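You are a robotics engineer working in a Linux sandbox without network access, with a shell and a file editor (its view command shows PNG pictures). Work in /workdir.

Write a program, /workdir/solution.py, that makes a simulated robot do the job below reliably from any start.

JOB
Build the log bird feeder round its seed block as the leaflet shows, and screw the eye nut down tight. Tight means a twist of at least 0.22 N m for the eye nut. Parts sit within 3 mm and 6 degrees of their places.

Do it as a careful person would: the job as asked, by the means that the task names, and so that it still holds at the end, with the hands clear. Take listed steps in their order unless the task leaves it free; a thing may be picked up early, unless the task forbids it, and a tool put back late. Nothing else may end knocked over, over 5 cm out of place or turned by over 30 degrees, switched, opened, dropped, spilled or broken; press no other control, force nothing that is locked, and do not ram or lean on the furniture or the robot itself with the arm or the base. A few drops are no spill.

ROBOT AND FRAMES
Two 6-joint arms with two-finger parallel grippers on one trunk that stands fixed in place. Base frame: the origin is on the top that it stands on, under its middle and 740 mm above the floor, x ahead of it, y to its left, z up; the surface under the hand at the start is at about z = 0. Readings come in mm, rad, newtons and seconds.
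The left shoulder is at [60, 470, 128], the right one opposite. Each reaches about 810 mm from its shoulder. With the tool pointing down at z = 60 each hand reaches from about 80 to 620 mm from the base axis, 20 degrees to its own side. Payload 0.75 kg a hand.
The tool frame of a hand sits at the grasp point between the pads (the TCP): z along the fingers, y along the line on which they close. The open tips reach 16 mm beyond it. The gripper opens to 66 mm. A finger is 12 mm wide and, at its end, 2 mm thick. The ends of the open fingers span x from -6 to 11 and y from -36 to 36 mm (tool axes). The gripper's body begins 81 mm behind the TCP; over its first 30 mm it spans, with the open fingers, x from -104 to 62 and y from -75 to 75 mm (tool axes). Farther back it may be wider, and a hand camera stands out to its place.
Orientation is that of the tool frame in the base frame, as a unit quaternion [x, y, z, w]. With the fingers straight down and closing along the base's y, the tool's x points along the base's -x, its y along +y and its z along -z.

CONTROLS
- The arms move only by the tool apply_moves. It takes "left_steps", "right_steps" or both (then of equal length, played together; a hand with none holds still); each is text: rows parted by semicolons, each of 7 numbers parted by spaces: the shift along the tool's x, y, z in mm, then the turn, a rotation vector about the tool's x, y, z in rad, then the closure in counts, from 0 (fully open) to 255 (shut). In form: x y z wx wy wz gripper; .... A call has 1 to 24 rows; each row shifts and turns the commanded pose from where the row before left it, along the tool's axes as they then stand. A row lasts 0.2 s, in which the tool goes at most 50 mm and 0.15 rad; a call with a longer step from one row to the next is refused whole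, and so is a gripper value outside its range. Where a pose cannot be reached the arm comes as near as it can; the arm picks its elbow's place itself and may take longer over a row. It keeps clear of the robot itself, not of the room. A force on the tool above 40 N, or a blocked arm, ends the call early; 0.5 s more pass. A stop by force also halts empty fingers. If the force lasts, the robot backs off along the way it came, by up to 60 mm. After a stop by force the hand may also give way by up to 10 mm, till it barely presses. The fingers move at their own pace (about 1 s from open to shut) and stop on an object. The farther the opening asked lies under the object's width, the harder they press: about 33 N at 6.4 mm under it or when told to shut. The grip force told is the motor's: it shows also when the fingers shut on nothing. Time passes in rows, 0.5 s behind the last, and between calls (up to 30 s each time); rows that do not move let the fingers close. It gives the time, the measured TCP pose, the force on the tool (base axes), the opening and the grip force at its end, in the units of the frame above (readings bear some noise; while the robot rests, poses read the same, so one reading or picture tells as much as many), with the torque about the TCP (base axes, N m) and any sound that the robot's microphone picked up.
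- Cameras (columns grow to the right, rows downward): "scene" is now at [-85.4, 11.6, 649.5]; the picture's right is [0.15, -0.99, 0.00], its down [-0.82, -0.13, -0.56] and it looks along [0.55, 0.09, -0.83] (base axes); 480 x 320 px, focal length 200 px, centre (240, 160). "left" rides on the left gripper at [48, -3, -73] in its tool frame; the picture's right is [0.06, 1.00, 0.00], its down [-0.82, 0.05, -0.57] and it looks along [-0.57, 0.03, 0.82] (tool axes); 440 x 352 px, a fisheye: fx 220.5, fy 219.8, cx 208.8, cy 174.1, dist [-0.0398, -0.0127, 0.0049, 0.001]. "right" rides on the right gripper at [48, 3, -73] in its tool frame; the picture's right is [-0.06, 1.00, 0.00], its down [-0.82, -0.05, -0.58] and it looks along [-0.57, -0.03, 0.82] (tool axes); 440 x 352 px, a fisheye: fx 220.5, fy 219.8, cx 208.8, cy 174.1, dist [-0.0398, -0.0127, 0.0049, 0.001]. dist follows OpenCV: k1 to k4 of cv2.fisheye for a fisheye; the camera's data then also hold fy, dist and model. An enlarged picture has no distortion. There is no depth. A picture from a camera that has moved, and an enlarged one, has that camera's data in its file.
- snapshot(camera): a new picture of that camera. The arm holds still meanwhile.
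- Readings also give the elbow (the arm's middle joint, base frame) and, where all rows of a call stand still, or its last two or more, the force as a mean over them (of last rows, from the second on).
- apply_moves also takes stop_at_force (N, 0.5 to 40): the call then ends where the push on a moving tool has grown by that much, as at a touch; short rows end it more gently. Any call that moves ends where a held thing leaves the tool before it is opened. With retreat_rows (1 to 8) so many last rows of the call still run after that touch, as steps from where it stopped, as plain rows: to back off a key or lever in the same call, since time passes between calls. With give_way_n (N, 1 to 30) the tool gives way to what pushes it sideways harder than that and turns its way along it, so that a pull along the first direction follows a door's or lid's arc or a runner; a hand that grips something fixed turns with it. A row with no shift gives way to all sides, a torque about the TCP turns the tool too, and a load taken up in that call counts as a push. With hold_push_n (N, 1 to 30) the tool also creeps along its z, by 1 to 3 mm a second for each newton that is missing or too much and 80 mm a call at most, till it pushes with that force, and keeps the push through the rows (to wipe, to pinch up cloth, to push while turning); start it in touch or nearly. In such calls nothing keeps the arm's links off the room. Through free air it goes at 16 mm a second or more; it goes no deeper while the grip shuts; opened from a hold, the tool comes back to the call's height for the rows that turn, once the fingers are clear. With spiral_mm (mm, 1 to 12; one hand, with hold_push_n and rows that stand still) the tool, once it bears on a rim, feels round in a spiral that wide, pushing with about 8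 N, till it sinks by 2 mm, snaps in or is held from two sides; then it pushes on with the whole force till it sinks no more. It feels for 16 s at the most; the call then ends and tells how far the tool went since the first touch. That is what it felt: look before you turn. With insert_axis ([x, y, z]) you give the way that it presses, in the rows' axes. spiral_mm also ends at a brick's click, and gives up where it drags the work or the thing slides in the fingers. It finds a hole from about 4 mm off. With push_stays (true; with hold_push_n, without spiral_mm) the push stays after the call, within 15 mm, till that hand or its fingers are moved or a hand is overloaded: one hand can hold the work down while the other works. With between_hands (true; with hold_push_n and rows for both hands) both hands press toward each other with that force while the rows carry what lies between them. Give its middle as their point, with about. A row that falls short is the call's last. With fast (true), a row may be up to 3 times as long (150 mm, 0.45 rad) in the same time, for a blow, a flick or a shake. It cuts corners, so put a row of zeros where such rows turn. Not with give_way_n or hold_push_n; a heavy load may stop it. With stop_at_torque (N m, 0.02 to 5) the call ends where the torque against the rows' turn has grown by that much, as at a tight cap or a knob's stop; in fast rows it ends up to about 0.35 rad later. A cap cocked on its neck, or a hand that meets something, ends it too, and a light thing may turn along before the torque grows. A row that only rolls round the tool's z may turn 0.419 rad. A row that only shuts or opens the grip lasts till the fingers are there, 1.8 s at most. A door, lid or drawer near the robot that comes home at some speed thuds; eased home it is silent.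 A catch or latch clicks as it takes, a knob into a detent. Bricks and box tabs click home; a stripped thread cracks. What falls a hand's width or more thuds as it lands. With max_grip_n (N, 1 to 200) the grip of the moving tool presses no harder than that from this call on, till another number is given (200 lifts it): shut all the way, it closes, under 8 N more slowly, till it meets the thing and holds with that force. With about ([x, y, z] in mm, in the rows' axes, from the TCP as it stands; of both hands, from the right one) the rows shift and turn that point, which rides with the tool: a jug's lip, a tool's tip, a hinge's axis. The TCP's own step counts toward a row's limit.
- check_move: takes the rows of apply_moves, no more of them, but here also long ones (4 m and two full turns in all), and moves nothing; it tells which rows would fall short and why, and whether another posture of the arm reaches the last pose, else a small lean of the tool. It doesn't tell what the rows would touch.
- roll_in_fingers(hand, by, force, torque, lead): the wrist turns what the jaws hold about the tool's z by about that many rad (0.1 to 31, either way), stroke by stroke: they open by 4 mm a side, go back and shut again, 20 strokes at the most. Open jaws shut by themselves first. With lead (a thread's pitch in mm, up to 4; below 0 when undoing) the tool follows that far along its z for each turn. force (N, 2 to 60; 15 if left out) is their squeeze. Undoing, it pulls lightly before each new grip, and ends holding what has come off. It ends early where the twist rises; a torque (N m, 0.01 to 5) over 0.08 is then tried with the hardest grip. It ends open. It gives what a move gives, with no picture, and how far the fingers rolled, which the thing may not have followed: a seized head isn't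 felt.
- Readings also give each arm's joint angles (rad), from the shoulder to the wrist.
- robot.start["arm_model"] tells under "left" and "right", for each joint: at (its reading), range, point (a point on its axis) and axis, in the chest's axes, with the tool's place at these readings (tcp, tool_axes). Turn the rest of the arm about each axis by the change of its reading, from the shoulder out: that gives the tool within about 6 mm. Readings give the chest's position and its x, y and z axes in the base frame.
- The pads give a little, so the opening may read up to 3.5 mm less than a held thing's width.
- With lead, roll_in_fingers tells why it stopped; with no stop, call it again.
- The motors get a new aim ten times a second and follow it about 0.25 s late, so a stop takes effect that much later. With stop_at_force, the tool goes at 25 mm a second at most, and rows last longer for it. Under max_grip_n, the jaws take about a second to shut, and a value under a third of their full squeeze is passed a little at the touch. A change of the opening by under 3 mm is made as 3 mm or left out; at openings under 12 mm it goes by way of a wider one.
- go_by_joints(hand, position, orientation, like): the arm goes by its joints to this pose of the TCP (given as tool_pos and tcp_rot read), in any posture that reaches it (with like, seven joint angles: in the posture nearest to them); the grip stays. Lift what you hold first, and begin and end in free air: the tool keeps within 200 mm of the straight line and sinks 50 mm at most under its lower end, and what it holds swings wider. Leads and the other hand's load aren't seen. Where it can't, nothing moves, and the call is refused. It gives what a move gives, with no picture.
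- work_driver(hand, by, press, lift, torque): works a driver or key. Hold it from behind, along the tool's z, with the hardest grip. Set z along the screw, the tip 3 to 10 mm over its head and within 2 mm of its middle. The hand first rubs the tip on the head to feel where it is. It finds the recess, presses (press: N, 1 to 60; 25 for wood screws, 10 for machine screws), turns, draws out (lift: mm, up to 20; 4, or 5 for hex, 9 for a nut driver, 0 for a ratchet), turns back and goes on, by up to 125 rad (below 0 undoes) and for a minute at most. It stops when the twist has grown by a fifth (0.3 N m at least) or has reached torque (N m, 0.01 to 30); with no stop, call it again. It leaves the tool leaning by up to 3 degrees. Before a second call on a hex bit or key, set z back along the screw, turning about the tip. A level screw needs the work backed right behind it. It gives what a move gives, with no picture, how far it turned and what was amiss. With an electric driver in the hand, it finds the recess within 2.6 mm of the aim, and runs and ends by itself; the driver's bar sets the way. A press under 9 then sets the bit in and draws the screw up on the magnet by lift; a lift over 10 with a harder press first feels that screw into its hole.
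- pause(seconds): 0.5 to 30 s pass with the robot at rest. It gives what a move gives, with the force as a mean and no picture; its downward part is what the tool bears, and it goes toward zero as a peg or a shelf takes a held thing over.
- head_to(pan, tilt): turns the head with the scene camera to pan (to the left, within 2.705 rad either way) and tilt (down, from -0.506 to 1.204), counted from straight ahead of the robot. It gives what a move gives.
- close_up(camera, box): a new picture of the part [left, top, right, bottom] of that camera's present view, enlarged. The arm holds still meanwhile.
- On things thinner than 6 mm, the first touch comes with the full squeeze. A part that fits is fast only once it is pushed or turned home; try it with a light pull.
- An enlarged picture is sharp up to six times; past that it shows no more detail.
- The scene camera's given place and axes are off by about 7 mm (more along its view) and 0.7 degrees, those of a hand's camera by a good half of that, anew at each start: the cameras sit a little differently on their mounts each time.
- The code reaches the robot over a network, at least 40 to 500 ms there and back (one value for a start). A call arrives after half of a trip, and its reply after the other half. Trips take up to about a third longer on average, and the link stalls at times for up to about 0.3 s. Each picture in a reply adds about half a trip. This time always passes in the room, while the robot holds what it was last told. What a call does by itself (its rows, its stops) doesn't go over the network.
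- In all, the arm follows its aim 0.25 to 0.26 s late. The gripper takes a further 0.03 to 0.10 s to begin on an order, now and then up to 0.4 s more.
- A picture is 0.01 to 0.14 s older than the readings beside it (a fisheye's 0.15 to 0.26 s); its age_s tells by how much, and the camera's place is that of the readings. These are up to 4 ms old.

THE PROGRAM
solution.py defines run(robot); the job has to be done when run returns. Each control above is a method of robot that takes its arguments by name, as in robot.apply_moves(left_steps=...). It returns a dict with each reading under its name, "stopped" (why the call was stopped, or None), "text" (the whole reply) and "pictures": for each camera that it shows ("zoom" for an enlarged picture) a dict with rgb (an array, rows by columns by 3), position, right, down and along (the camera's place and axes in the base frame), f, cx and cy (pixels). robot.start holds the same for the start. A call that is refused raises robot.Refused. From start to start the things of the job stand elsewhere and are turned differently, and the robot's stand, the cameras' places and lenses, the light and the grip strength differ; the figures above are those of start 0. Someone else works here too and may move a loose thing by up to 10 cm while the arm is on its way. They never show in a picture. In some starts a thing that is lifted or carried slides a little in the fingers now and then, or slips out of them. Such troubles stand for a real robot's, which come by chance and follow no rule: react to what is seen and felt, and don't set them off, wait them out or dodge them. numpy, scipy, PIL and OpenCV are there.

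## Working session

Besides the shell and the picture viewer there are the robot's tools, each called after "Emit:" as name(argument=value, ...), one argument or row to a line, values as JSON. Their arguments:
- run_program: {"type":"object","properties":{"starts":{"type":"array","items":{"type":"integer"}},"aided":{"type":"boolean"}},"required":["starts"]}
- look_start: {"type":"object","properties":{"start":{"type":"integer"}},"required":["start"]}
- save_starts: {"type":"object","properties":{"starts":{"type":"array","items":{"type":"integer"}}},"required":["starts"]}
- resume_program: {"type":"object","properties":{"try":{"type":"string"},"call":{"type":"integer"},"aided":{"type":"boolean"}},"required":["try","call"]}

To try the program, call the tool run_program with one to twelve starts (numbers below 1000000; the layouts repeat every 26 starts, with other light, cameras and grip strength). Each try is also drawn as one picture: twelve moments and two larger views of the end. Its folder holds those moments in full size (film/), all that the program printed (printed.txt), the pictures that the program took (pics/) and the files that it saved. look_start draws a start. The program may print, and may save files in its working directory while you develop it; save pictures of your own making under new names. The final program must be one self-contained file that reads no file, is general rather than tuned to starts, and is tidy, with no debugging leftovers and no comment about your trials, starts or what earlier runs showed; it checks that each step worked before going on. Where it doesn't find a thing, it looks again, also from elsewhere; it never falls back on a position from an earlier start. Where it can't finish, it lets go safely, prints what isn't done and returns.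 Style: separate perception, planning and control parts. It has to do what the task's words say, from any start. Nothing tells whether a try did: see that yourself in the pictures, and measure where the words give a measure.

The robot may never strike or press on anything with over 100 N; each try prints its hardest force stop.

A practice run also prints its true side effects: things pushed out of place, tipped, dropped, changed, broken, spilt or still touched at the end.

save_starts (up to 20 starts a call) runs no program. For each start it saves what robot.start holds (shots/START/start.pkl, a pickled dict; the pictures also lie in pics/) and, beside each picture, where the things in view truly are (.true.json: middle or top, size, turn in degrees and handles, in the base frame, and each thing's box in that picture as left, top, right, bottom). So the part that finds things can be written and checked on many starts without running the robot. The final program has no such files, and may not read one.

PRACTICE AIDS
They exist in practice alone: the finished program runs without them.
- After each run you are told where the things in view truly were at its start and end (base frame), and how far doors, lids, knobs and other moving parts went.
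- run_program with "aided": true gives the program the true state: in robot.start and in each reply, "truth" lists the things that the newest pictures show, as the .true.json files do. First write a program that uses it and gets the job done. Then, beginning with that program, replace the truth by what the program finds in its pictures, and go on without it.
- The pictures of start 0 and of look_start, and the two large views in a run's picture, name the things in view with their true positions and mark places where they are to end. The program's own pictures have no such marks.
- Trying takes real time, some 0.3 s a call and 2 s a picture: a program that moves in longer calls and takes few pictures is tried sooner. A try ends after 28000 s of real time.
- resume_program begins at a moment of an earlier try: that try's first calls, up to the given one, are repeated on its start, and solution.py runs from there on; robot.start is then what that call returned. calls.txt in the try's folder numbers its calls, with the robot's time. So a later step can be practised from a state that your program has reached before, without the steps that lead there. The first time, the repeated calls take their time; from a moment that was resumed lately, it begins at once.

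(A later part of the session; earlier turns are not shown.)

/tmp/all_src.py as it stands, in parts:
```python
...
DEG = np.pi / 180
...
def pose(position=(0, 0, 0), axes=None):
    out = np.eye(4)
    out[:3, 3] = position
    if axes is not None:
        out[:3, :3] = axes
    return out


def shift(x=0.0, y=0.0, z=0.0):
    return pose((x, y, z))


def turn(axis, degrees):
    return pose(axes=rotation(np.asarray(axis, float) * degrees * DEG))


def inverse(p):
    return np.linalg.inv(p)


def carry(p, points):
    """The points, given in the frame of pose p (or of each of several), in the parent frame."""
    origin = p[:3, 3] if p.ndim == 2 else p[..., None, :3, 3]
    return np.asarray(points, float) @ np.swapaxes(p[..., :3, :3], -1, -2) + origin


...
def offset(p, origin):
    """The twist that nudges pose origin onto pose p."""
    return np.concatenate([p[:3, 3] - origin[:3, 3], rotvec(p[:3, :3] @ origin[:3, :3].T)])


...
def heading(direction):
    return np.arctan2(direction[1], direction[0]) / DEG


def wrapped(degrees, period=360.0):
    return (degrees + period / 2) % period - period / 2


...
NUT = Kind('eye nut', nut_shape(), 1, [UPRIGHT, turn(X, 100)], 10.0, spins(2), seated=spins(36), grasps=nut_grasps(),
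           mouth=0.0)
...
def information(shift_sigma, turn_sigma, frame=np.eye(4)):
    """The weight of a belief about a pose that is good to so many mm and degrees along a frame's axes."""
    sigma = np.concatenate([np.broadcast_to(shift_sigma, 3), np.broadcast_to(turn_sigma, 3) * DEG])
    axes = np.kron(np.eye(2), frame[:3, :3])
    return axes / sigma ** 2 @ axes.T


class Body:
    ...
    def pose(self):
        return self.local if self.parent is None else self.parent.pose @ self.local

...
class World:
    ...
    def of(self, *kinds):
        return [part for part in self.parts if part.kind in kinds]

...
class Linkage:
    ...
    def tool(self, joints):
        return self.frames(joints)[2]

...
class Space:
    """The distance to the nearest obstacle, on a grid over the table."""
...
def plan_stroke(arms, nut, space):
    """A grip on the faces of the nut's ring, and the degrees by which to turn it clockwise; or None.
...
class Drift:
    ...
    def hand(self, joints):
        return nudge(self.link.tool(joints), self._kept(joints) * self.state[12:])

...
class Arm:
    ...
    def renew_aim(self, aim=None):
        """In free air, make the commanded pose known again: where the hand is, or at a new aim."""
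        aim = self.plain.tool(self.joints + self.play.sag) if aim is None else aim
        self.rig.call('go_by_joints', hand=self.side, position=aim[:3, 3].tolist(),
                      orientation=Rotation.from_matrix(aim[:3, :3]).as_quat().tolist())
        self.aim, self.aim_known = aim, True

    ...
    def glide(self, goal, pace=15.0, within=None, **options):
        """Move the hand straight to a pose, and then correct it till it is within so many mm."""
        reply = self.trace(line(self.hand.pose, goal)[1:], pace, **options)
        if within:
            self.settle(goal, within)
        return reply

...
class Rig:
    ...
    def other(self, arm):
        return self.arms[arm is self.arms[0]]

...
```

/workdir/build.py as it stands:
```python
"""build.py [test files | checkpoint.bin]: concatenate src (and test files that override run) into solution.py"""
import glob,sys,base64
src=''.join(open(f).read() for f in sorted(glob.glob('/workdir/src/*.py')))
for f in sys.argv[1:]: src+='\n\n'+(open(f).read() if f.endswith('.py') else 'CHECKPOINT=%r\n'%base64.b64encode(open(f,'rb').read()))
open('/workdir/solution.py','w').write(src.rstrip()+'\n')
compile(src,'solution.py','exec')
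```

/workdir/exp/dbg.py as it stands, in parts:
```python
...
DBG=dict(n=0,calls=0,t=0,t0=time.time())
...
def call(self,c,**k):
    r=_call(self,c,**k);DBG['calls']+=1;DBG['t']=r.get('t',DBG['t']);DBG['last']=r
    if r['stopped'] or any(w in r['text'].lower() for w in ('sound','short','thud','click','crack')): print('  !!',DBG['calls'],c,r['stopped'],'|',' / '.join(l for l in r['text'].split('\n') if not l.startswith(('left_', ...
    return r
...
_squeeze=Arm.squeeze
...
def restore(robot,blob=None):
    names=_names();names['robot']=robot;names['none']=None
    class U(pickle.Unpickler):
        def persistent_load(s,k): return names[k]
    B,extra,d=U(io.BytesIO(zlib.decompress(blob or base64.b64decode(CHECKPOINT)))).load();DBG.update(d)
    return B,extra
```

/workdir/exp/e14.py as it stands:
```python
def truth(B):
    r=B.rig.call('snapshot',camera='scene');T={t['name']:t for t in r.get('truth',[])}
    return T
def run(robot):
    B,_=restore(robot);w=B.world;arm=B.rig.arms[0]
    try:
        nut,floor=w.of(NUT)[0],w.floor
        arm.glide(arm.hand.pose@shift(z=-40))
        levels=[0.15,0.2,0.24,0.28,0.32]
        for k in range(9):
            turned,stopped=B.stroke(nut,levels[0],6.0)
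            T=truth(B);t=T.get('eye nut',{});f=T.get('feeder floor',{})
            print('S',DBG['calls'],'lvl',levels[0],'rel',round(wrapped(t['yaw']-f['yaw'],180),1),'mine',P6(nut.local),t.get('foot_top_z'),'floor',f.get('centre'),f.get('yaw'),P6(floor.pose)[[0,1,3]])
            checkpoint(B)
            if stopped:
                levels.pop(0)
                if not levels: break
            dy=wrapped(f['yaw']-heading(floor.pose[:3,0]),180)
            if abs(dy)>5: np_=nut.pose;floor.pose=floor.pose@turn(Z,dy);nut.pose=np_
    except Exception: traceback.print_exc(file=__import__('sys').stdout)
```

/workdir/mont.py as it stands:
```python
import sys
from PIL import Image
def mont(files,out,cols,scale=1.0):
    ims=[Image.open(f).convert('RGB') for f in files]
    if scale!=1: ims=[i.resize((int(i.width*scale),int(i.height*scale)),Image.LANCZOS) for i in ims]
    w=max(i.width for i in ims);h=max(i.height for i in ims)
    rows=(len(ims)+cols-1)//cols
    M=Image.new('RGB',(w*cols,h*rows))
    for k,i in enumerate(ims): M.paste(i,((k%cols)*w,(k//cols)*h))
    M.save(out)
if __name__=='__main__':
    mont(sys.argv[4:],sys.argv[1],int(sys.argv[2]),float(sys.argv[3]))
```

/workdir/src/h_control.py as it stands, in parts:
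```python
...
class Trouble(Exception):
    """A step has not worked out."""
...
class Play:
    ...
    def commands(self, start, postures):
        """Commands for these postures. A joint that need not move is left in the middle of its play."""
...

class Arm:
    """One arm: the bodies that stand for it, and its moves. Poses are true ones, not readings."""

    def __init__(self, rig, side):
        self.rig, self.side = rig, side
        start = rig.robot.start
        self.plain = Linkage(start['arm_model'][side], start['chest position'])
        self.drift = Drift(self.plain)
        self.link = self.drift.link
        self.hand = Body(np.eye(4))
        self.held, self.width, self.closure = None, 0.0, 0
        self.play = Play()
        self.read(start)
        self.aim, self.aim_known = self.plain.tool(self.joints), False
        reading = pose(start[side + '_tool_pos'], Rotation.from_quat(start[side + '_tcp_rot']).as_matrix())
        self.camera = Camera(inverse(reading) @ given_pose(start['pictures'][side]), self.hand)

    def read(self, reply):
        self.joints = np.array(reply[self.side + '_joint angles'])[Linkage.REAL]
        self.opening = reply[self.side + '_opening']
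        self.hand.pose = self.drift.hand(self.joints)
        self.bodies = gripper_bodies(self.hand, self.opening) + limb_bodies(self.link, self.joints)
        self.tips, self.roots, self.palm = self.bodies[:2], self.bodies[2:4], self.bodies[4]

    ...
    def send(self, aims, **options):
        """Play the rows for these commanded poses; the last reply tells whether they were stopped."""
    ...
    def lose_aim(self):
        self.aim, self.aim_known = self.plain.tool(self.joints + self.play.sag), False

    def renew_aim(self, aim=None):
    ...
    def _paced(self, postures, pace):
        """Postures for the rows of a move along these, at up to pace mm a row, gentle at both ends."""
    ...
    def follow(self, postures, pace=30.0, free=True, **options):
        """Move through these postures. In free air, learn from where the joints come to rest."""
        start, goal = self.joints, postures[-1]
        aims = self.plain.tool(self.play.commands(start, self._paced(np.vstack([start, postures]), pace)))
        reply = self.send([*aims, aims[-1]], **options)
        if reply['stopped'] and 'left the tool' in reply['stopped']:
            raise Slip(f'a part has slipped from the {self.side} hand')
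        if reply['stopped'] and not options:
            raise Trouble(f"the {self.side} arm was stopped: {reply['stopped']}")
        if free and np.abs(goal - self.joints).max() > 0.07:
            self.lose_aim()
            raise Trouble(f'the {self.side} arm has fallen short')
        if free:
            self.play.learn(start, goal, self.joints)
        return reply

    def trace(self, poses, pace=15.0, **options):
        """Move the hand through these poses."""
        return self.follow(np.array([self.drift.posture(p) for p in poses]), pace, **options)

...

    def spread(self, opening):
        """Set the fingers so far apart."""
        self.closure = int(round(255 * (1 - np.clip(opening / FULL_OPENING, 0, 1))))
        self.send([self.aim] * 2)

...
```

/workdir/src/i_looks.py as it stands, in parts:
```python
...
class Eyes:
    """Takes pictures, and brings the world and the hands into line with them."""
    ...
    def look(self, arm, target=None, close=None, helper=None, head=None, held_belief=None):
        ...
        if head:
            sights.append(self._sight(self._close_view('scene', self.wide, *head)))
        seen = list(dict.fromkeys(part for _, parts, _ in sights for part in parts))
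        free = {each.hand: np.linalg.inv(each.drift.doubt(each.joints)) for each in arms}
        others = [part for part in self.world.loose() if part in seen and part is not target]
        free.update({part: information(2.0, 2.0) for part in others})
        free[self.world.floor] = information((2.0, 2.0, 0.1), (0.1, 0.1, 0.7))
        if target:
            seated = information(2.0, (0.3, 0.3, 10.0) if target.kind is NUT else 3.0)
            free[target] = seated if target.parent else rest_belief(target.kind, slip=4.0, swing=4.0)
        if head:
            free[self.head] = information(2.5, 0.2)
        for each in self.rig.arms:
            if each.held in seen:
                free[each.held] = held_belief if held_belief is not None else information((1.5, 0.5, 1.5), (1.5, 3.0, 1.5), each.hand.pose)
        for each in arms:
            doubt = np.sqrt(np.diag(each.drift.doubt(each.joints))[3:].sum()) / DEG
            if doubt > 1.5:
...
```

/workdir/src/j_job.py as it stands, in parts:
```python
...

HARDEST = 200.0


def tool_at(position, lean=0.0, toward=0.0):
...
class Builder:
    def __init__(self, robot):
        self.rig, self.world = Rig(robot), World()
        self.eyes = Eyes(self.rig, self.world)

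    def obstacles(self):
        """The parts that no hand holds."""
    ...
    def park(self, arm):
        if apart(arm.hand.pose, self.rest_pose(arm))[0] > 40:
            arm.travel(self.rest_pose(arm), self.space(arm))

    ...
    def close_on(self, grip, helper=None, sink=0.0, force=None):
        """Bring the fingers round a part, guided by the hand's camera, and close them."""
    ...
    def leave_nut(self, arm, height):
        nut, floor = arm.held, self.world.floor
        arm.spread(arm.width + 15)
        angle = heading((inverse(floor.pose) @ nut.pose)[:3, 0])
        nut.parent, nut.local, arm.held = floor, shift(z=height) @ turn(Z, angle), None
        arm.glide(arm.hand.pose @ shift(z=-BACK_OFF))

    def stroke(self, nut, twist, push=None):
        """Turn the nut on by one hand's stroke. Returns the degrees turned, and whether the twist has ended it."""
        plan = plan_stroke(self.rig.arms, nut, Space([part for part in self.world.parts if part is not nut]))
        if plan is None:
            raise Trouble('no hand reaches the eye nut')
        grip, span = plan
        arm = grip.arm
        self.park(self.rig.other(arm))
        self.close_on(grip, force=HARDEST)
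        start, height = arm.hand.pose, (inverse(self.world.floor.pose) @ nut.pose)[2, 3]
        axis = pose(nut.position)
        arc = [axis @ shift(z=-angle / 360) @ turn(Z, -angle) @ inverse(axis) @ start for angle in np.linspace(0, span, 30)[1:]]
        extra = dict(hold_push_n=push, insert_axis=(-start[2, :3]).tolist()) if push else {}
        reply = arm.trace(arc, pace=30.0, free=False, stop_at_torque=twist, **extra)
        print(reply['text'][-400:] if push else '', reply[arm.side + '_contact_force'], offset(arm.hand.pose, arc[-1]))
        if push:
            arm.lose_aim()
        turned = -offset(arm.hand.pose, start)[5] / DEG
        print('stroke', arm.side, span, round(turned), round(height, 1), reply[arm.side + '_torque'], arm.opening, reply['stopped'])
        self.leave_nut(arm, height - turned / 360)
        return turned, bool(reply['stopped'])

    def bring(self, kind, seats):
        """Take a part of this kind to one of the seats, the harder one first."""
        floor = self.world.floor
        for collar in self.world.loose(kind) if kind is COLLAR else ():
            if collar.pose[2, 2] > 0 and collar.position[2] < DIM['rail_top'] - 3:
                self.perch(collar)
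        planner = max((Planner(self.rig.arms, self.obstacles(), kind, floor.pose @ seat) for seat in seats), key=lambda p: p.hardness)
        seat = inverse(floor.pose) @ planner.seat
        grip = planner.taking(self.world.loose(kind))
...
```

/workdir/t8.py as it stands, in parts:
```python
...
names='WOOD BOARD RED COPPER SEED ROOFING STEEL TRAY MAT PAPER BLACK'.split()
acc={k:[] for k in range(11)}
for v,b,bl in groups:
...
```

Emit:
resume_program(
  try="029_start1",
  call=647,
)

```text
start 1: the program ran to its end; ended at 1395 s after 70 calls; force stops 0; side effects: none; picture: runs/034_start1/film.png
truly, at the start (base frame, mm): feeder floor middle [447.0, 13.0, 103.0], turned 99.0 degrees; notched log middle [598.0, -336.0, 26.0], turned 90.0 degrees; notched log middle [598.0, -184.0, 26.0], turned 90.0 degrees; notched log middle [554.0, -336.0, 26.0], turned 90.0 degrees; notched log middle [554.0, -184.0, 26.0], turned 90.0 degrees; notched log middle [510.0, -336.0, 26.0], turned 90.0 degrees; notched log middle [510.0, -184.0, 26.0], turned 90.0 degrees; notched log middle [466.0, -336.0, 26.0], turned 90.0 degrees; notched log middle [466.0, -184.0, 26.0], turned 90.0 degrees; notched log middle [422.0, -336.0, 26.0], turned 90.0 degrees; notched log middle [422.0, -184.0, 26.0], turned 90.0 degrees; seed block middle [591.0, 172.0, 49.0], turned 91.0 degrees; gable middle [458.0, 150.0, 46.0], turned -179.0 degrees; gable middle [458.0, 194.0, 46.0], turned -179.0 degrees; feeder roof middle [455.0, 366.0, 47.0], turned -176.0 degrees; copper collar middle [590.0, 262.0, 16.0], turned 91.0 degrees
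truly, at the end (base frame, mm): feeder floor middle [461.0, 7.0, 103.0], turned 89.0 degrees; notched log middle [414.0, 7.0, 82.0], turned 89.0 degrees; notched log middle [460.0, 51.0, 98.0], turned -1.0 degrees; notched log middle [459.0, -38.0, 99.0], turned -1.0 degrees; notched log middle [459.0, -39.0, 67.0], turned 179.0 degrees; notched log middle [461.0, 51.0, 67.0], turned 0.0 degrees; notched log middle [460.0, -39.0, 35.0], turned 179.0 degrees; notched log middle [416.0, 7.0, 51.0], turned 89.0 degrees; notched log middle [462.0, 52.0, 35.0], turned 179.0 degrees; gable middle [414.0, 7.0, 134.0], turned 90.0 degrees; feeder roof middle [461.0, 6.0, 151.0], turned -91.0 degrees; copper collar middle [460.0, 7.0, 192.0], turned 25.0 degrees; eye nut middle [461.0, 7.0, 219.0], turned 4.0 degrees; bird feeder leaflet middle [205.0, 42.0, 133.0], turned 83.0 degrees; feeder log board middle [510.0, -260.0, 9.0], turned 90.0 degrees; feeder roof board middle [501.0, 281.0, 13.0], turned 91.0 degrees
11.5  -2.2] tau [-2.45, -0.82, 2.25, -0.18, 2.79, -0.06]
l [-14.3, 10.6, -0.1] [-0.05, -0.24, 0.32] dq [  3.9  -7.3 -19.9   8.2   2.2  -8.3] tau [2.03, -1.98, 2.02, -0.06, 2.8, 0.02]
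l [9.1, -4.2, 8.8] [0.29, 0.25, -0.22] dq [ 5.9 -8.2 -5.5 -1.4 -3.5 -9.4] tau [-2.3, -3.91, -4.29, 0.73, -2.04, 0.06]
l [8.4, -3.8, 11.6] [0.26, 0.26, -0.2] dq [  7.9  -2.5  -1.   -6.8  -3.9 -11.5] tau [-2.15, -5.68, -5.33, 1.15, -2.09, 0.08]
l [7.4, -3.8, 13.9] [0.21, 0.26, -0.22] dq [  7.9   7.8  -4.4 -13.1   3.1  -7.6] tau [-1.67, -7.17, -6.21, 1.57, -2.05, 0.07]
l [5.8, -1.3, 16.5] [0.24, 0.23, -0.23] dq [  8.9  13.6   0.3 -17.1   3.5  -9.6] tau [-1.93, -9.02, -6.93, 1.74, -1.8, 0.04]
l [-14.6, 9.8, -5.6] [-0.37, -0.11, 0.3] dq [  3.9  -5.3 -23.9   5.2   2.2  -1.3] tau [2.51, 1.25, 4.06, -0.3, 3.12, 0.1]
  L113 c686 r share 0.60 0.65 hand [ 0.6 -0.3  1.8  0.1  0.1  0.2] floor [-0.9  0.4 -0.8]
  L114 c689 r share 0.76 0.70 hand [ 0.1 -0.3 -0.8 -0.3  0.1 -0. ] floor [ 0.3  0.7 -0. ]
  grip right 5.8 32.6
r [-14.5, -12.6, 0.9] [0.28, -0.09, -0.31] dq [-1.8 -8.5 -6.7 14.1  1.6 -8.1] tau [1.52, -2.69, 1.66, 0.14, 2.85, 0.1]
r [10.5, 4.9, 10.2] [-0.29, 0.2, 0.25] dq [ -0.8  -8.5   6.3   8.4  -6.2 -12.5] tau [-2.78, -4.77, -5.02, 0.99, -2.38, 0.03]
r [-1.7, -2.3, 7.7] [-0.11, -0.03, -0.06] dq [ -0.8  -3.   10.4   2.8  -4.8 -12.8] tau [-0.17, -4.92, -2.67, 0.83, -0.05, 0.01]
r [8.1, 4.0, 14.1] [-0.19, 0.19, 0.23] dq [  1.2   1.   15.7  -8.7  -9.9 -13. ] tau [-2.03, -7.45, -6.37, 1.73, -2.13, 0.04]
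r [6.8, 2.7, 16.3] [-0.23, 0.22, 0.24] dq [  3.2   8.6  20.1 -11.9  -9.7 -14.2] tau [-1.92, -8.92, -7.0, 1.99, -1.9, 0.06]
r [-13.9, -8.8, -1.1] [0.37, -0.13, -0.27] dq [ -0.8  -8.5 -11.7   1.1   1.6   2.9] tau [2.81, -1.27, 2.04, 0.21, 2.65, 0.04]
r [-6.8, -16.1, -1.0] [0.01, -0.08, 0.43] dq [ -0.8  -6.6 -14.6  -9.    5.6  31.4] tau [-2.84, -1.15, 2.1, -0.19, 2.99, -0.25]
r [1.0, 1.6, 5.8] [-0.15, 0.23, 0.25] dq [-2.8 -8.7  5.2 -5.  -7.3 39. ] tau [0.42, -3.08, -2.11, -0.69, -0.68, -0.27]
r [3.0, 10.5, 12.2] [-0.47, 0.25, -0.19] dq [ -5.8  -9.   17.6   5.  -13.6  40.4] tau [2.62, -5.79, -5.11, -1.47, -2.24, -0.28]
r [1.6, 7.3, 14.8] [-0.45, 0.25, -0.16] dq [ -5.8  -2.7  20.9  10.8 -12.5  43.5] tau [2.03, -7.72, -5.78, -1.91, -1.73, -0.28]
r [2.0, 8.9, 16.6] [-0.42, 0.19, -0.17] dq [ -7.8   4.2  22.   15.5 -13.1  41.4] tau [2.47, -8.7, -6.71, -2.19, -2.15, -0.25]
r [-6.9, -17.7, 0.0] [0.03, -0.3, 0.35] dq [ -2.8 -12.6  -7.6  -2.   -0.4  19.4] tau [-3.52, -2.01, 1.74, -0.61, 3.23, -0.18]
```

```bash
cd /workdir && cat runs/034_start1/printed.txt | cut -c1-200 | head -24
```

```text
  L112 c652 l share 0.87 0.72 hand [ 0.2  0.1 -0.5  0.   0.1 -0. ] floor [ 0.1 -0.3 -0.2]
  grip left 5.8 32.9
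l [-8.0, 14.6, 0.1] [-0.14, 0.01, -0.17] dq [  1.7 -12.5 -12.9   0.2  -8.5  -0.2] tau [-1.98, -1.83, 1.66, -0.05, 2.87, -0.0]
l [2.6, -10.5, 9.8] [0.26, 0.28, 0.28] dq [ -0.3 -15.    4.4  10.5 -12.9   5.3] tau [2.73, -4.46, -4.45, -0.78, -2.18, -0.02]
l [3.9, -10.5, 12.5] [0.37, -0.09, 0.25] dq [-0.3 -2.7 -4.6 16.6  0.1  4.6] tau [2.16, -6.1, -5.69, -1.7, -2.47, -0.14]
l [2.5, -9.8, 15.8] [0.28, 0.18, 0.26] dq [-0.3  5.2  0.3 15.7  0.7  9.7] tau [2.52, -8.14, -6.78, -1.77, -2.42, -0.05]
l [2.4, -7.5, 16.8] [0.28, 0.19, 0.19] dq [-1.3 11.7  5.1 18.5 -0.4 11.7] tau [1.71, -8.94, -6.96, -2.04, -2.08, -0.1]
l [-7.1, 15.0, -1.9] [-0.17, -0.33, -0.28] dq [  3.7  -2.5 -30.9  -1.8  11.5  -2.2] tau [-2.45, -0.82, 2.25, -0.18, 2.79, -0.06]
l [-14.3, 10.6, -0.1] [-0.05, -0.24, 0.32] dq [  3.9  -7.3 -19.9   8.2   2.2  -8.3] tau [2.03, -1.98, 2.02, -0.06, 2.8, 0.02]
l [9.1, -4.2, 8.8] [0.29, 0.25, -0.22] dq [ 5.9 -8.2 -5.5 -1.4 -3.5 -9.4] tau [-2.3, -3.91, -4.29, 0.73, -2.04, 0.06]
l [8.4, -3.8, 11.6] [0.26, 0.26, -0.2] dq [  7.9  -2.5  -1.   -6.8  -3.9 -11.5] tau [-2.15, -5.68, -5.33, 1.15, -2.09, 0.08]
l [7.4, -3.8, 13.9] [0.21, 0.26, -0.22] dq [  7.9   7.8  -4.4 -13.1   3.1  -7.6] tau [-1.67, -7.17, -6.21, 1.57, -2.05, 0.07]
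l [5.8, -1.3, 16.5] [0.24, 0.23, -0.23] dq [  8.9  13.6   0.3 -17.1   3.5  -9.6] tau [-1.93, -9.02, -6.93, 1.74, -1.8, 0.04]
l [-14.6, 9.8, -5.6] [-0.37, -0.11, 0.3] dq [  3.9  -5.3 -23.9   5.2   2.2  -1.3] tau [2.51, 1.25, 4.06, -0.3, 3.12, 0.1]
  L113 c686 r share 0.60 0.65 hand [ 0.6 -0.3  1.8  0.1  0.1  0.2] floor [-0.9  0.4 -0.8]
  L114 c689 r share 0.76 0.70 hand [ 0.1 -0.3 -0.8 -0.3  0.1 -0. ] floor [ 0.3  0.7 -0. ]
  grip right 5.8 32.6
r [-14.5, -12.6, 0.9] [0.28, -0.09, -0.31] dq [-1.8 -8.5 -6.7 14.1  1.6 -8.1] tau [1.52, -2.69, 1.66, 0.14, 2.85, 0.1]
r [10.5, 4.9, 10.2] [-0.29, 0.2, 0.25] dq [ -0.8  -8.5   6.3   8.4  -6.2 -12.5] tau [-2.78, -4.77, -5.02, 0.99, -2.38, 0.03]
r [-1.7, -2.3, 7.7] [-0.11, -0.03, -0.06] dq [ -0.8  -3.   10.4   2.8  -4.8 -12.8] tau [-0.17, -4.92, -2.67, 0.83, -0.05, 0.01]
r [8.1, 4.0, 14.1] [-0.19, 0.19, 0.23] dq [  1.2   1.   15.7  -8.7  -9.9 -13. ] tau [-2.03, -7.45, -6.37, 1.73, -2.13, 0.04]
r [6.8, 2.7, 16.3] [-0.23, 0.22, 0.24] dq [  3.2   8.6  20.1 -11.9  -9.7 -14.2] tau [-1.92, -8.92, -7.0, 1.99, -1.9, 0.06]
r [-13.9, -8.8, -1.1] [0.37, -0.13, -0.27] dq [ -0.8  -8.5 -11.7   1.1   1.6   2.9] tau [2.81, -1.27, 2.04, 0.21, 2.65, 0.04]
r [-6.8, -16.1, -1.0] [0.01, -0.08, 0.43] dq [ -0.8  -6.6 -14.6  -9.    5.6  31.4] tau [-2.84, -1.15, 2.1, -0.19, 2.99, -0.25]
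```

```bash
cd /workdir && python3 - <<'EOF'
s=open('src/j_job.py').read()
a=s.index("        extra = dict(hold_push_n");b=s.index("        turned = -offset")
s=s[:a]+'''        arm.bear_down(push)
        reply = arm.trace(arc, pace=30.0, free=False, stop_at_torque=twist)
        arm.bear_down(0.0)
'''+s[b:]
open('src/j_job.py','w').write(s)
s=open('src/h_control.py').read()
s=s.replace("""        self.aim, self.aim_known = self.plain.tool(self.joints), False
""","""        self.aim, self.aim_known, self.weight = self.plain.tool(self.joints), False, 0.0
""")
s=s.replace("""        self.aim, self.aim_known = self.plain.tool(self.joints + self.play.sag), False
""","""        self.aim, self.aim_known, self.weight = self.plain.tool(self.joints + self.play.sag), False, 0.0
""")
s=s.replace("""        aims = self.plain.tool(self.play.commands(start, self._paced(np.vstack([start, postures]), pace)))
""","""        aims = shift(z=-self.weight) @ self.plain.tool(self.play.commands(start, self._paced(np.vstack([start, postures]), pace)))
""")
s=s.replace("""    def spread(self, opening):""","""    def bear_down(self, weight):
        \"\"\"Aim so many mm below the hand's way from now on: each mm presses with about 0.4 N.\"\"\"
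        change, self.weight = weight - self.weight, weight
        if change:
            self.send([shift(z=-change * share) @ self.aim for share in (0.5, 1.0)])

    def spread(self, opening):""")
s=s.replace('''    """One arm: the bodies that stand for it, and its moves. Poses are true ones, not readings."""
''','''    """One arm: the bodies that stand for it, and its moves. Poses are true ones, not readings."""

    weight = 0.0
''')
open('src/h_control.py','w').write(s)
s=open('exp/e14.py').read()
s=s.replace("levels=[0.15,0.2,0.24,0.28,0.32]","levels=[0.15,0.2,0.24,0.28,0.32,0.36,0.4]").replace("levels[0],6.0","levels[0],20.0").replace("range(9)","range(11)")
open('exp/e14.py','w').write(s)
EOF
python3 build.py exp/dbg.py exp/e14.py runs/029_start1/cp_647.bin
```

```text
(no output)
```

Emit:
resume_program(
  try="029_start1",
  call=647,
  aided=true,
)

```text
start 1: the program ran to its end; ended at 1400 s after 58 calls; force stops 0; side effects: none; picture: runs/035_start1/film.png
truly, at the start (base frame, mm): feeder floor middle [447.0, 13.0, 103.0], turned 99.0 degrees; notched log middle [598.0, -336.0, 26.0], turned 90.0 degrees; notched log middle [598.0, -184.0, 26.0], turned 90.0 degrees; notched log middle [554.0, -336.0, 26.0], turned 90.0 degrees; notched log middle [554.0, -184.0, 26.0], turned 90.0 degrees; notched log middle [510.0, -336.0, 26.0], turned 90.0 degrees; notched log middle [510.0, -184.0, 26.0], turned 90.0 degrees; notched log middle [466.0, -336.0, 26.0], turned 90.0 degrees; notched log middle [466.0, -184.0, 26.0], turned 90.0 degrees; notched log middle [422.0, -336.0, 26.0], turned 90.0 degrees; notched log middle [422.0, -184.0, 26.0], turned 90.0 degrees; seed block middle [591.0, 172.0, 49.0], turned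 91.0 degrees; gable middle [458.0, 150.0, 46.0], turned -179.0 degrees; gable middle [458.0, 194.0, 46.0], turned -179.0 degrees; feeder roof middle [455.0, 366.0, 47.0], turned -176.0 degrees; copper collar middle [590.0, 262.0, 16.0], turned 91.0 degrees
truly, at the end (base frame, mm): feeder floor middle [463.0, 9.0, 103.0], turned 87.0 degrees; notched log middle [416.0, 12.0, 82.0], turned 86.0 degrees; notched log middle [463.0, 53.0, 98.0], turned -3.0 degrees; notched log middle [458.0, -35.0, 99.0], turned -4.0 degrees; notched log middle [459.0, -36.0, 67.0], turned 177.0 degrees; notched log middle [464.0, 54.0, 66.0], turned -3.0 degrees; notched log middle [459.0, -36.0, 35.0], turned 177.0 degrees; notched log middle [417.0, 12.0, 51.0], turned 87.0 degrees; notched log middle [465.0, 54.0, 35.0], turned 177.0 degrees; gable middle [415.0, 12.0, 134.0], turned 87.0 degrees; feeder roof middle [462.0, 9.0, 151.0], turned -93.0 degrees; copper collar middle [462.0, 10.0, 192.0], turned 22.0 degrees; eye nut middle [463.0, 9.0, 218.0], turned -93.0 degrees; bird feeder leaflet middle [205.0, 42.0, 133.0], turned 83.0 degrees; feeder log board middle [510.0, -260.0, 9.0], turned 90.0 degrees; feeder roof board middle [501.0, 281.0, 13.0], turned 91.0 degrees
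  L112 c652 l share 0.88 0.73 hand [ 0.2  0.  -0.3 -0.   0.1 -0. ] floor [-0.  -0.2 -0.2]
  grip left 5.8 32.6
stroke left 90 90 197.3 [-0.17, -0.19, 0.34] 5.8 None
S 663 lvl 0.15 rel 0.0 mine [  0.    0.  197.  177.8   0.    0. ] [197.0, 241.0] floor [462.0, 9.0, 103.0] 91.0 [458.9  21.9 -88.3]
CP 663 t 1316 real 43
  L113 c668 r share 0.73 0.68 hand [-0.1 -0.3  0.9 -0.2  0.2  0.2] floor [ 0.1  0.5 -0.8]
  L114 c671 r share 0.75 0.68 hand [ 0.4  0.1  0.5  0.1 -0.  -0.1] floor [-0.1  0.3 -0. ]
  grip right 5.8 33.1
stroke right 90 89 197.3 [0.04, -0.18, 0.5] 5.8 None
S 680 lvl 0.15 rel -86.0 mine [  0.    0.  197.1  91.1   0.    0. ] [197.0, 241.0] floor [462.0, 9.0, 103.0] 90.0 [458.9  22.6 -89.1]
CP 680 t 1349 real 98
  L115 c685 l share 0.85 0.66 hand [-0.1 -0.1  0.   0.2 -0.1  0. ] floor [-1.9 -0.6 -0.1]
  L116 c688 l share 0.86 0.64 hand [-0.3 -0.2  0.1 -0.1  0.  -0. ] floor [-0.3  0.3  0. ]
  L117 c691 l share 0.84 0.56 hand [-0.1 -0.2 -0.   0.  -0.  -0.1] floor [ 0.1  0.  -0. ]
  grip left 5.8 33.3
stroke left 102 101 197.3 [0.17, -0.13, 0.9] 5.9 None
S 700 lvl 0.15 rel 0.0 mine [  0.    0.  197.   -8.6   0.    0. ] [196.0, 241.0] floor [463.0, 9.0, 103.0] 87.0 [456.8  22.4 -89.2]
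CP 700 t 1388 real 177
  L118 c705 r share 0.60 0.25 hand [-0.5 -0.1  0.5  0.  -0.1  0.3] floor [ 2.7  0.3 -3.3]
Traceback (most recent call last):
  File "solution.py", line 2260, in run
    turned,stopped=B.stroke(nut,levels[0],20.0)
                   ~~~~~~~~^^^^^^^^^^^^^^^^^^^^
  File "solution.py", line 2126, in stroke
    self.close_on(grip, force=HARDEST)
    ~~~~~~~~~~~~~^^^^^^^^^^^^^^^^^^^^^
  File "solution.py", line 1971, in close_on
    raise Trouble(f'the {part.kind.name} is not where it was')
<run_path>.Trouble: the eye nut is not where it was
```

```bash
cd /workdir && grep -v "^  L\|grip\|^CP" runs/035_start1/printed.txt | grep -v "torque grew by the amount asked; the commanded pose is now the measured one |" | cut -c1-170 | head -40
```

```text
stroke left 90 90 197.3 [-0.17, -0.19, 0.34] 5.8 None
S 663 lvl 0.15 rel 0.0 mine [  0.    0.  197.  177.8   0.    0. ] [197.0, 241.0] floor [462.0, 9.0, 103.0] 91.0 [458.9  21.9 -88.3]
stroke right 90 89 197.3 [0.04, -0.18, 0.5] 5.8 None
S 680 lvl 0.15 rel -86.0 mine [  0.    0.  197.1  91.1   0.    0. ] [197.0, 241.0] floor [462.0, 9.0, 103.0] 90.0 [458.9  22.6 -89.1]
stroke left 102 101 197.3 [0.17, -0.13, 0.9] 5.9 None
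S 700 lvl 0.15 rel 0.0 mine [  0.    0.  197.   -8.6   0.    0. ] [196.0, 241.0] floor [463.0, 9.0, 103.0] 87.0 [456.8  22.4 -89.2]
Traceback (most recent call last):
  File "solution.py", line 2260, in run
    turned,stopped=B.stroke(nut,levels[0],20.0)
                   ~~~~~~~~^^^^^^^^^^^^^^^^^^^^
  File "solution.py", line 2126, in stroke
  File "solution.py", line 1971, in close_on
    raise Trouble(f'the {part.kind.name} is not where it was')
<run_path>.Trouble: the eye nut is not where it was
```

```bash
cd /workdir && cat > exp/e16.py <<'EOF'
def run(robot):
    B,_=restore(robot);w=B.world
    try:
        nut,floor=w.of(NUT)[0],w.floor
        grip,span=plan_stroke(B.rig.arms,nut,Space([p for p in w.parts if p is not nut]));arm=grip.arm
        B.park(B.rig.other(arm));B.close_on(grip,force=200);start=arm.hand.pose;axis=pose(nut.position)
        at=lambda b:axis@turn(Z,-b)@inverse(axis)@start
        now=lambda:-offset(arm.hand.pose,start)[5]/DEG
        arc=lambda a,b:[at(x) for x in np.linspace(a,b,30)[1:]]
        tz=lambda:DBG['last'][arm.side+'_torque'][2]
        def rel():
            T={t['name']:t for t in B.rig.call('snapshot',camera='scene')['truth']};return T['eye nut']['yaw'],T['feeder floor']['yaw']
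        def back():
            arm.bear_down(20);arm.trace(arc(now(),-3),pace=30,free=False);arm.bear_down(0);arm.spread(22);arm.renew_aim();arm.glide(start,within=1.5);_squeeze(arm,200)
        for name,press,pre,T in [('b',20,0,.15),('c',20,4,.15),('d',20,-1,.15),('c',20,4,.22),('d',20,-1,.22),('b',20,0,.1),('a',0,0,.15)]:
            r0=rel();t0=tz();arm.bear_down(press);t1=tz()
            if pre>0: arm.trace(arc(0,pre),pace=30,free=False)
            t2=tz()
            if pre<0: a0=arm.aim;c=pose(carry(a0@inverse(start),nut.position));r=arm.send([c@turn(Z,-x)@inverse(c)@a0 for x in np.linspace(0,90,16)[1:]],stop_at_torque=T)
            else: r=arm.trace(arc(pre,90),pace=30,free=False,stop_at_torque=T)
            print('V',name,press,T,r0,t0,t1,t2,'->',round(now()),tz(),rel(),(r['stopped'] or '')[:18]);back()
        arm.bear_down(20);out=[]
        for a in range(0,96,12): arm.trace(arc(a,a+12),pace=30,free=False);out.append((round(now()),tz()))
        print('V load',out,rel());arm.trace(arc(now(),-3),pace=30,free=False);arm.bear_down(0);arm.spread(45);arm.glide(start@shift(z=-12));out=[];start=shift(z=40)@start
        arm.glide(start)
        for a in range(0,96,12): arm.trace(arc(a,a+12),pace=30);out.append((round(now()),tz()))
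        print('V dry',out)
    except Exception: traceback.print_exc(file=__import__('sys').stdout)
EOF
python3 build.py exp/dbg.py exp/e16.py runs/035_start1/cp_680.bin
```

```text
(no output)
```

Emit:
resume_program(
  try="035_start1",
  call=680,
  aided=true,
)

```text
start 1: the program ran to its end; ended at 1375 s after 15 calls; force stops 0; side effects: lf eye is still touched; picture: runs/036_start1/film.png
truly, at the start (base frame, mm): feeder floor middle [447.0, 13.0, 103.0], turned 99.0 degrees; notched log middle [598.0, -336.0, 26.0], turned 90.0 degrees; notched log middle [598.0, -184.0, 26.0], turned 90.0 degrees; notched log middle [554.0, -336.0, 26.0], turned 90.0 degrees; notched log middle [554.0, -184.0, 26.0], turned 90.0 degrees; notched log middle [510.0, -336.0, 26.0], turned 90.0 degrees; notched log middle [510.0, -184.0, 26.0], turned 90.0 degrees; notched log middle [466.0, -336.0, 26.0], turned 90.0 degrees; notched log middle [466.0, -184.0, 26.0], turned 90.0 degrees; notched log middle [422.0, -336.0, 26.0], turned 90.0 degrees; notched log middle [422.0, -184.0, 26.0], turned 90.0 degrees; seed block middle [591.0, 172.0, 49.0], turned 91.0 degrees; gable middle [458.0, 150.0, 46.0], turned -179.0 degrees; gable middle [458.0, 194.0, 46.0], turned -179.0 degrees; feeder roof middle [455.0, 366.0, 47.0], turned -176.0 degrees; copper collar middle [590.0, 262.0, 16.0], turned 91.0 degrees
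truly, at the end (base frame, mm): feeder floor middle [462.0, 9.0, 103.0], turned 90.0 degrees; notched log middle [415.0, 8.0, 83.0], turned 90.0 degrees; notched log middle [460.0, 53.0, 98.0], turned 1.0 degrees; notched log middle [505.0, 9.0, 83.0], turned 90.0 degrees; notched log middle [461.0, -36.0, 99.0], turned 0.0 degrees; notched log middle [461.0, -37.0, 67.0], turned -179.0 degrees; notched log middle [461.0, 53.0, 67.0], turned 1.0 degrees; notched log middle [462.0, -37.0, 35.0], turned -180.0 degrees; notched log middle [417.0, 8.0, 51.0], turned 90.0 degrees; notched log middle [461.0, 54.0, 35.0], turned -179.0 degrees; notched log middle [506.0, 9.0, 51.0], turned 90.0 degrees; seed block middle [461.0, 9.0, 53.0], turned 17.0 degrees; gable middle [415.0, 8.0, 134.0], turned 91.0 degrees; feeder roof middle [462.0, 9.0, 151.0], turned -89.0 degrees; copper collar middle [461.0, 9.0, 192.0], turned 26.0 degrees; eye nut middle [462.0, 9.0, 219.0], turned 4.0 degrees
  L115 c685 l share 0.84 0.64 hand [-0.1 -0.1  0.2  0.1 -0.1  0. ] floor [-2.  -0.4 -0.1]
  L116 c688 l share 0.86 0.68 hand [-0.2 -0.2 -0.5  0.   0.  -0. ] floor [-0.1  0.2 -0. ]
  grip left 3.1 33.1
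Traceback (most recent call last):
  File "solution.py", line 2265, in run
    r0=rel();t0=tz();arm.bear_down(press);t1=tz()
                ~~^^
  File "solution.py", line 2259, in <lambda>
    tz=lambda:DBG['last'][arm.side+'_torque'][2]
              ~~~~~~~~~~~^^^^^^^^^^^^^^^^^^^^
KeyError: 'left_torque'
```

```bash
cd /workdir && grep "^V" runs/036_start1/printed.txt | cut -c1-220 | head -40
```

```text
(no output)
```

```bash
cd /workdir && sed -i "s/r0=rel();t0=tz();/t0=tz();r0=rel();/; s/print('V',name,press,T,r0,t0,t1,t2,'->',round(now()),tz(),rel()/print('V',name,press,T,r0,t0,t1,t2,'->',round(now()),tz(),rel()/" exp/e16.py && sed -i "s/t0=tz();r0=rel();arm.bear_down(press);t1=tz()/t0=tz();r0=rel();arm.send([arm.aim]);arm.bear_down(press);t1=tz()/" exp/e16.py && python3 build.py exp/dbg.py exp/e16.py runs/035_start1/cp_680.bin
```

```text
(no output)
```

Emit:
resume_program(
  try="035_start1",
  call=680,
  aided=true,
)

```text
start 1: the program ran to its end; ended at 1578 s after 119 calls; force stops 0; side effects: none; picture: runs/037_start1/film.png
truly, at the start (base frame, mm): feeder floor middle [447.0, 13.0, 103.0], turned 99.0 degrees; notched log middle [598.0, -336.0, 26.0], turned 90.0 degrees; notched log middle [598.0, -184.0, 26.0], turned 90.0 degrees; notched log middle [554.0, -336.0, 26.0], turned 90.0 degrees; notched log middle [554.0, -184.0, 26.0], turned 90.0 degrees; notched log middle [510.0, -336.0, 26.0], turned 90.0 degrees; notched log middle [510.0, -184.0, 26.0], turned 90.0 degrees; notched log middle [466.0, -336.0, 26.0], turned 90.0 degrees; notched log middle [466.0, -184.0, 26.0], turned 90.0 degrees; notched log middle [422.0, -336.0, 26.0], turned 90.0 degrees; notched log middle [422.0, -184.0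, 26.0], turned 90.0 degrees; seed block middle [591.0, 172.0, 49.0], turned 91.0 degrees; gable middle [458.0, 150.0, 46.0], turned -179.0 degrees; gable middle [458.0, 194.0, 46.0], turned -179.0 degrees; feeder roof middle [455.0, 366.0, 47.0], turned -176.0 degrees; copper collar middle [590.0, 262.0, 16.0], turned 91.0 degrees
truly, at the end (base frame, mm): feeder floor middle [468.0, 7.0, 103.0], turned 99.0 degrees; notched log middle [422.0, -1.0, 82.0], turned 98.0 degrees; notched log middle [460.0, 50.0, 98.0], turned 9.0 degrees; notched log middle [511.0, 13.0, 83.0], turned 98.0 degrees; notched log middle [474.0, -39.0, 99.0], turned 8.0 degrees; notched log middle [474.0, -38.0, 67.0], turned -170.0 degrees; notched log middle [460.0, 50.0, 67.0], turned 10.0 degrees; notched log middle [474.0, -38.0, 35.0], turned -171.0 degrees; notched log middle [423.0, -1.0, 51.0], turned 99.0 degrees; notched log middle [461.0, 51.0, 35.0], turned -171.0 degrees; notched log middle [511.0, 13.0, 51.0], turned 98.0 degrees; seed block middle [467.0, 7.0, 53.0], turned 25.0 degrees; gable middle [422.0, -1.0, 134.0], turned 98.0 degrees; feeder roof middle [469.0, 6.0, 151.0], turned -82.0 degrees; copper collar middle [468.0, 6.0, 192.0], turned 33.0 degrees; eye nut middle [468.0, 7.0, 219.0], turned 0.0 degrees
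  L115 c685 l share 0.85 0.66 hand [-0.2 -0.1  0.4  0.1 -0.1  0. ] floor [-1.9 -0.4 -0. ]
  L116 c688 l share 0.86 0.67 hand [-0.1 -0.  -0.9  0.1  0.1 -0. ] floor [-0.2 -0.2 -0.1]
  L117 c691 l share 0.85 0.61 hand [-0.1 -0.   0.2 -0.   0.  -0. ] floor [-0.5  0.2  0. ]
  grip left 5.4 33.0
V b 20 0.15 (4.0, 90.0) -0.17 0.24 0.24 -> 88 0.85 (-80.0, 89.0) 
V c 20 0.15 (4.0, 94.0) 0.34 0.34 0.43 -> 87 0.79 (-73.0, 92.0) 
V d 20 0.15 (4.0, 96.0) 0.27 0.22 0.22 -> 87 0.76 (-65.0, 94.0) 
V c 20 0.22 (2.0, 101.0) -0.04 0.2 0.46 -> 87 0.85 (-67.0, 100.0) 
  !! 746 apply_moves stopped in row 10 (left hand): the torque grew by the amount asked; the commanded pose is now the measured one | left joints allow a turn about the tool's z of: [3.142, -2.967] / stopped in row 10 (left hand): the torque grew by the amount asked; the commanded pose is now the measured one
V d 20 0.22 (2.0, 105.0) 0.27 0.14 0.14 -> 51 -0.02 (-45.0, 101.0) stopped in row 10 
V b 20 0.1 (6.0, 102.0) 0.32 0.26 0.26 -> 87 0.69 (-58.0, 100.0) 
  !! 768 apply_moves stopped in row 9 (left hand): the torque grew by the amount asked; the commanded pose is now the measured one | left joints allow a turn about the tool's z of: [3.665, -2.269] / stopped in row 9 (left hand): the torque grew by the amount asked; the commanded pose is now the measured one
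V a 0 0.15 (0.0, 106.0) 0.14 0.06 0.06 -> 37 -0.18 (-30.0, 92.0) stopped in row 9 (
V load [(12, 0.41), (23, 0.49), (34, 0.44), (46, 0.23), (58, 0.4), (69, 0.67), (81, 0.67), (93, 0.68)] (-69.0, 89.0)
V dry [(12, 0.25), (24, 0.24), (36, 0.17), (48, 0.08), (60, 0.04), (72, 0.07), (84, 0.2), (96, 0.23)]
```

```bash
cd /workdir && grep "^V" runs/037_start1/printed.txt | cut -c1-220 | head -40
```

```text
V b 20 0.15 (4.0, 90.0) -0.17 0.24 0.24 -> 88 0.85 (-80.0, 89.0) 
V c 20 0.15 (4.0, 94.0) 0.34 0.34 0.43 -> 87 0.79 (-73.0, 92.0) 
V d 20 0.15 (4.0, 96.0) 0.27 0.22 0.22 -> 87 0.76 (-65.0, 94.0) 
V c 20 0.22 (2.0, 101.0) -0.04 0.2 0.46 -> 87 0.85 (-67.0, 100.0) 
V d 20 0.22 (2.0, 105.0) 0.27 0.14 0.14 -> 51 -0.02 (-45.0, 101.0) stopped in row 10 
V b 20 0.1 (6.0, 102.0) 0.32 0.26 0.26 -> 87 0.69 (-58.0, 100.0) 
V a 0 0.15 (0.0, 106.0) 0.14 0.06 0.06 -> 37 -0.18 (-30.0, 92.0) stopped in row 9 (
V load [(12, 0.41), (23, 0.49), (34, 0.44), (46, 0.23), (58, 0.4), (69, 0.67), (81, 0.67), (93, 0.68)] (-69.0, 89.0)
V dry [(12, 0.25), (24, 0.24), (36, 0.17), (48, 0.08), (60, 0.04), (72, 0.07), (84, 0.2), (96, 0.23)]
```

```bash
cd /workdir && python3 mont.py m.png 4 0.62 runs/035_start1/L117_0.jpg runs/035_start1/L117_1.jpg runs/035_start1/L118_0.jpg runs/035_start1/L118_1.jpg runs/032_start1/L133_0.jpg runs/032_start1/L133_1.jpg runs/032_start1/L134_0.jpg runs/032_start1/L134_1.jpg
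```

```text
(no output)
```

View /workdir/m.png

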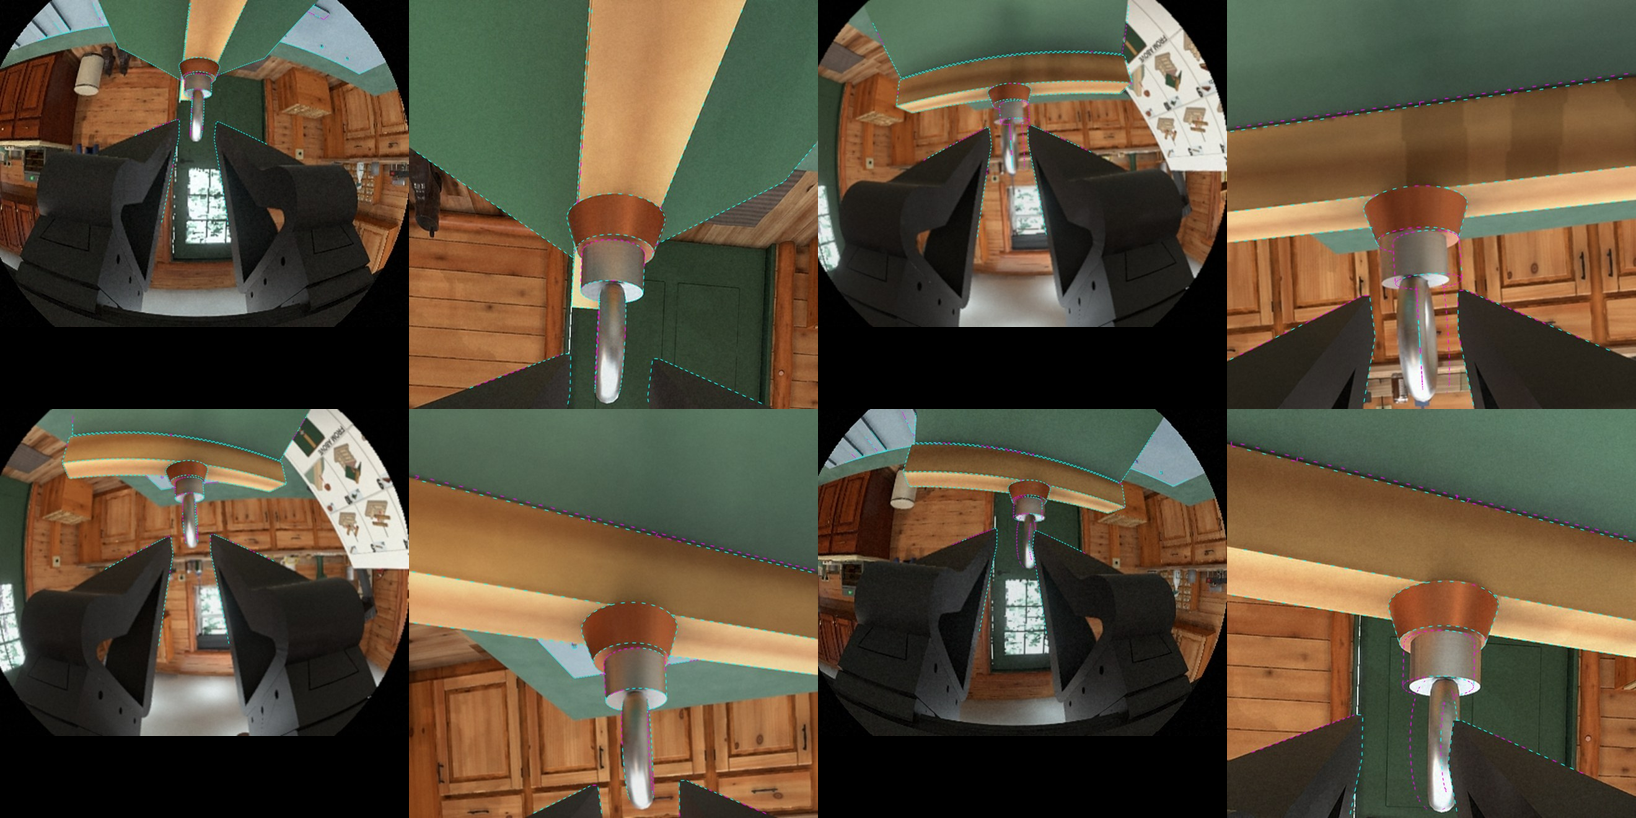

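```bash
cd /workdir && python3 - <<'EOF'
s=open('src/j_job.py').read()
a=s.index("    def stroke(self");b=s.index("    def bring(")
s=s[:a]+'''    def stroke(self, nut):
        """Turn the nut on by one hand's stroke, bearing down so that the feeder stays; tell whether it is tight."""
        plan = plan_stroke(self.rig.arms, nut, Space([part for part in self.world.parts if part is not nut]))
        if plan is None:
            raise Trouble('no hand reaches the eye nut')
        grip, span = plan
        arm, gauge = grip.arm, self.gauges[grip.arm]
        self.park(self.rig.other(arm))
        self.close_on(grip, force=HARDEST)
        start, axis, height = arm.hand.pose, pose(nut.position), (inverse(self.world.floor.pose) @ nut.pose)[2, 3]
        angle, twists = 0.0, [0.0, 0.0]
        while angle < span and min(twists[-2:]) < TIGHT:
            loaded = twists[-1] > TIGHT / 2
            step = (span - angle) / np.ceil((span - angle) / (12 if loaded else 26))
            arm.bear_down(30.0 if loaded else 20.0)
            arc = [axis @ turn(Z, -angle - part) @ inverse(axis) @ start for part in np.linspace(0, step, 8)[1:]]
            arm.trace(arc, pace=30.0, free=False)
            angle = round(angle + step, 3)
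            twists.append(gauge.twist(arm.hand.pose, arm.torque))
        arm.bear_down(0.0)
        print('stroke', arm.side, span, round(height, 1), np.round(twists[2:], 2).tolist())
        self.leave_nut(arm, height - angle / 360)
        return min(twists[-2:]) >= TIGHT

    def screw(self):
        """Run the nut down the rod till it is tight on the collar."""
        nut = self.world.of(NUT)[0]
        for _ in range(60):
            if self.stroke(nut):
                return
        raise Trouble('the eye nut does not get tight')

'''+s[b:]
s=s.replace("HARDEST = 200.0\n","HARDEST = 200.0\nTIGHT = 0.3\n")
s=s.replace("""        self.eyes = Eyes(self.rig, self.world)
""","""        self.eyes = Eyes(self.rig, self.world)
        self.gauges = {arm: TwistGauge() for arm in self.rig.arms}
""")
open('src/j_job.py','w').write(s)
s=open('src/h_control.py').read()
s=s.replace("""class Arm:
""",'''class TwistGauge:
    """Tells the twist on a turned nut from the joints' friction, which shows in the same reading.

    The friction is what was read on earlier strokes, with the hand at about the same heading.
    """

    def __init__(self):
        self.headings, self.readings = [], []

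    def twist(self, hand, torque):
        now = heading(hand[:3, 2])
        near = [reading for at, reading in zip(self.headings, self.readings) if abs(wrapped(at - now)) < 15]
        self.headings.append(now)
        self.readings.append(torque[2])
        return torque[2] - (np.median(near) if len(near) > 2 else 0.4)


class Arm:
''')
s=s.replace("""        self.opening = reply[self.side + '_opening']
""","""        self.opening, self.torque = reply[self.side + '_opening'], reply.get(self.side + '_torque')
""")
open('src/h_control.py','w').write(s)
s=open('src/i_looks.py').read()
s=s.replace("""            seated = information(2.0, (0.3, 0.3, 10.0) if target.kind is NUT else 3.0)
""","""            seated = information((0.3, 0.3, 1.0), (0.2, 0.2, 10.0)) if target.kind is NUT else information(2.0, 3.0)
""")
open('src/i_looks.py','w').write(s)
EOF
cat > exp/e14.py <<'EOF'
def truth(B):
    r=B.rig.call('snapshot',camera='scene');T={t['name']:t for t in r.get('truth',[])}
    return T
def run(robot):
    B,_=restore(robot);w=B.world;B.gauges={a:TwistGauge() for a in B.rig.arms}
    try:
        nut,floor=w.of(NUT)[0],w.floor
        for k in range(40):
            done=B.stroke(nut)
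            T=truth(B);t=T.get('eye nut',{});f=T.get('feeder floor',{})
            print('S',DBG['calls'],'rel',round(wrapped(t['yaw']-f['yaw'],180),1),'mine',round(wrapped(heading(nut.local[:3,0]),180)),t.get('foot_top_z'),'floor',f.get('centre'),f.get('yaw'))
            if done: break
    except Exception: traceback.print_exc(file=__import__('sys').stdout)
    print('x'*1500)
EOF
python3 build.py exp/dbg.py exp/e14.py runs/027_start1/cp_506.bin
```

```text
(no output)
```

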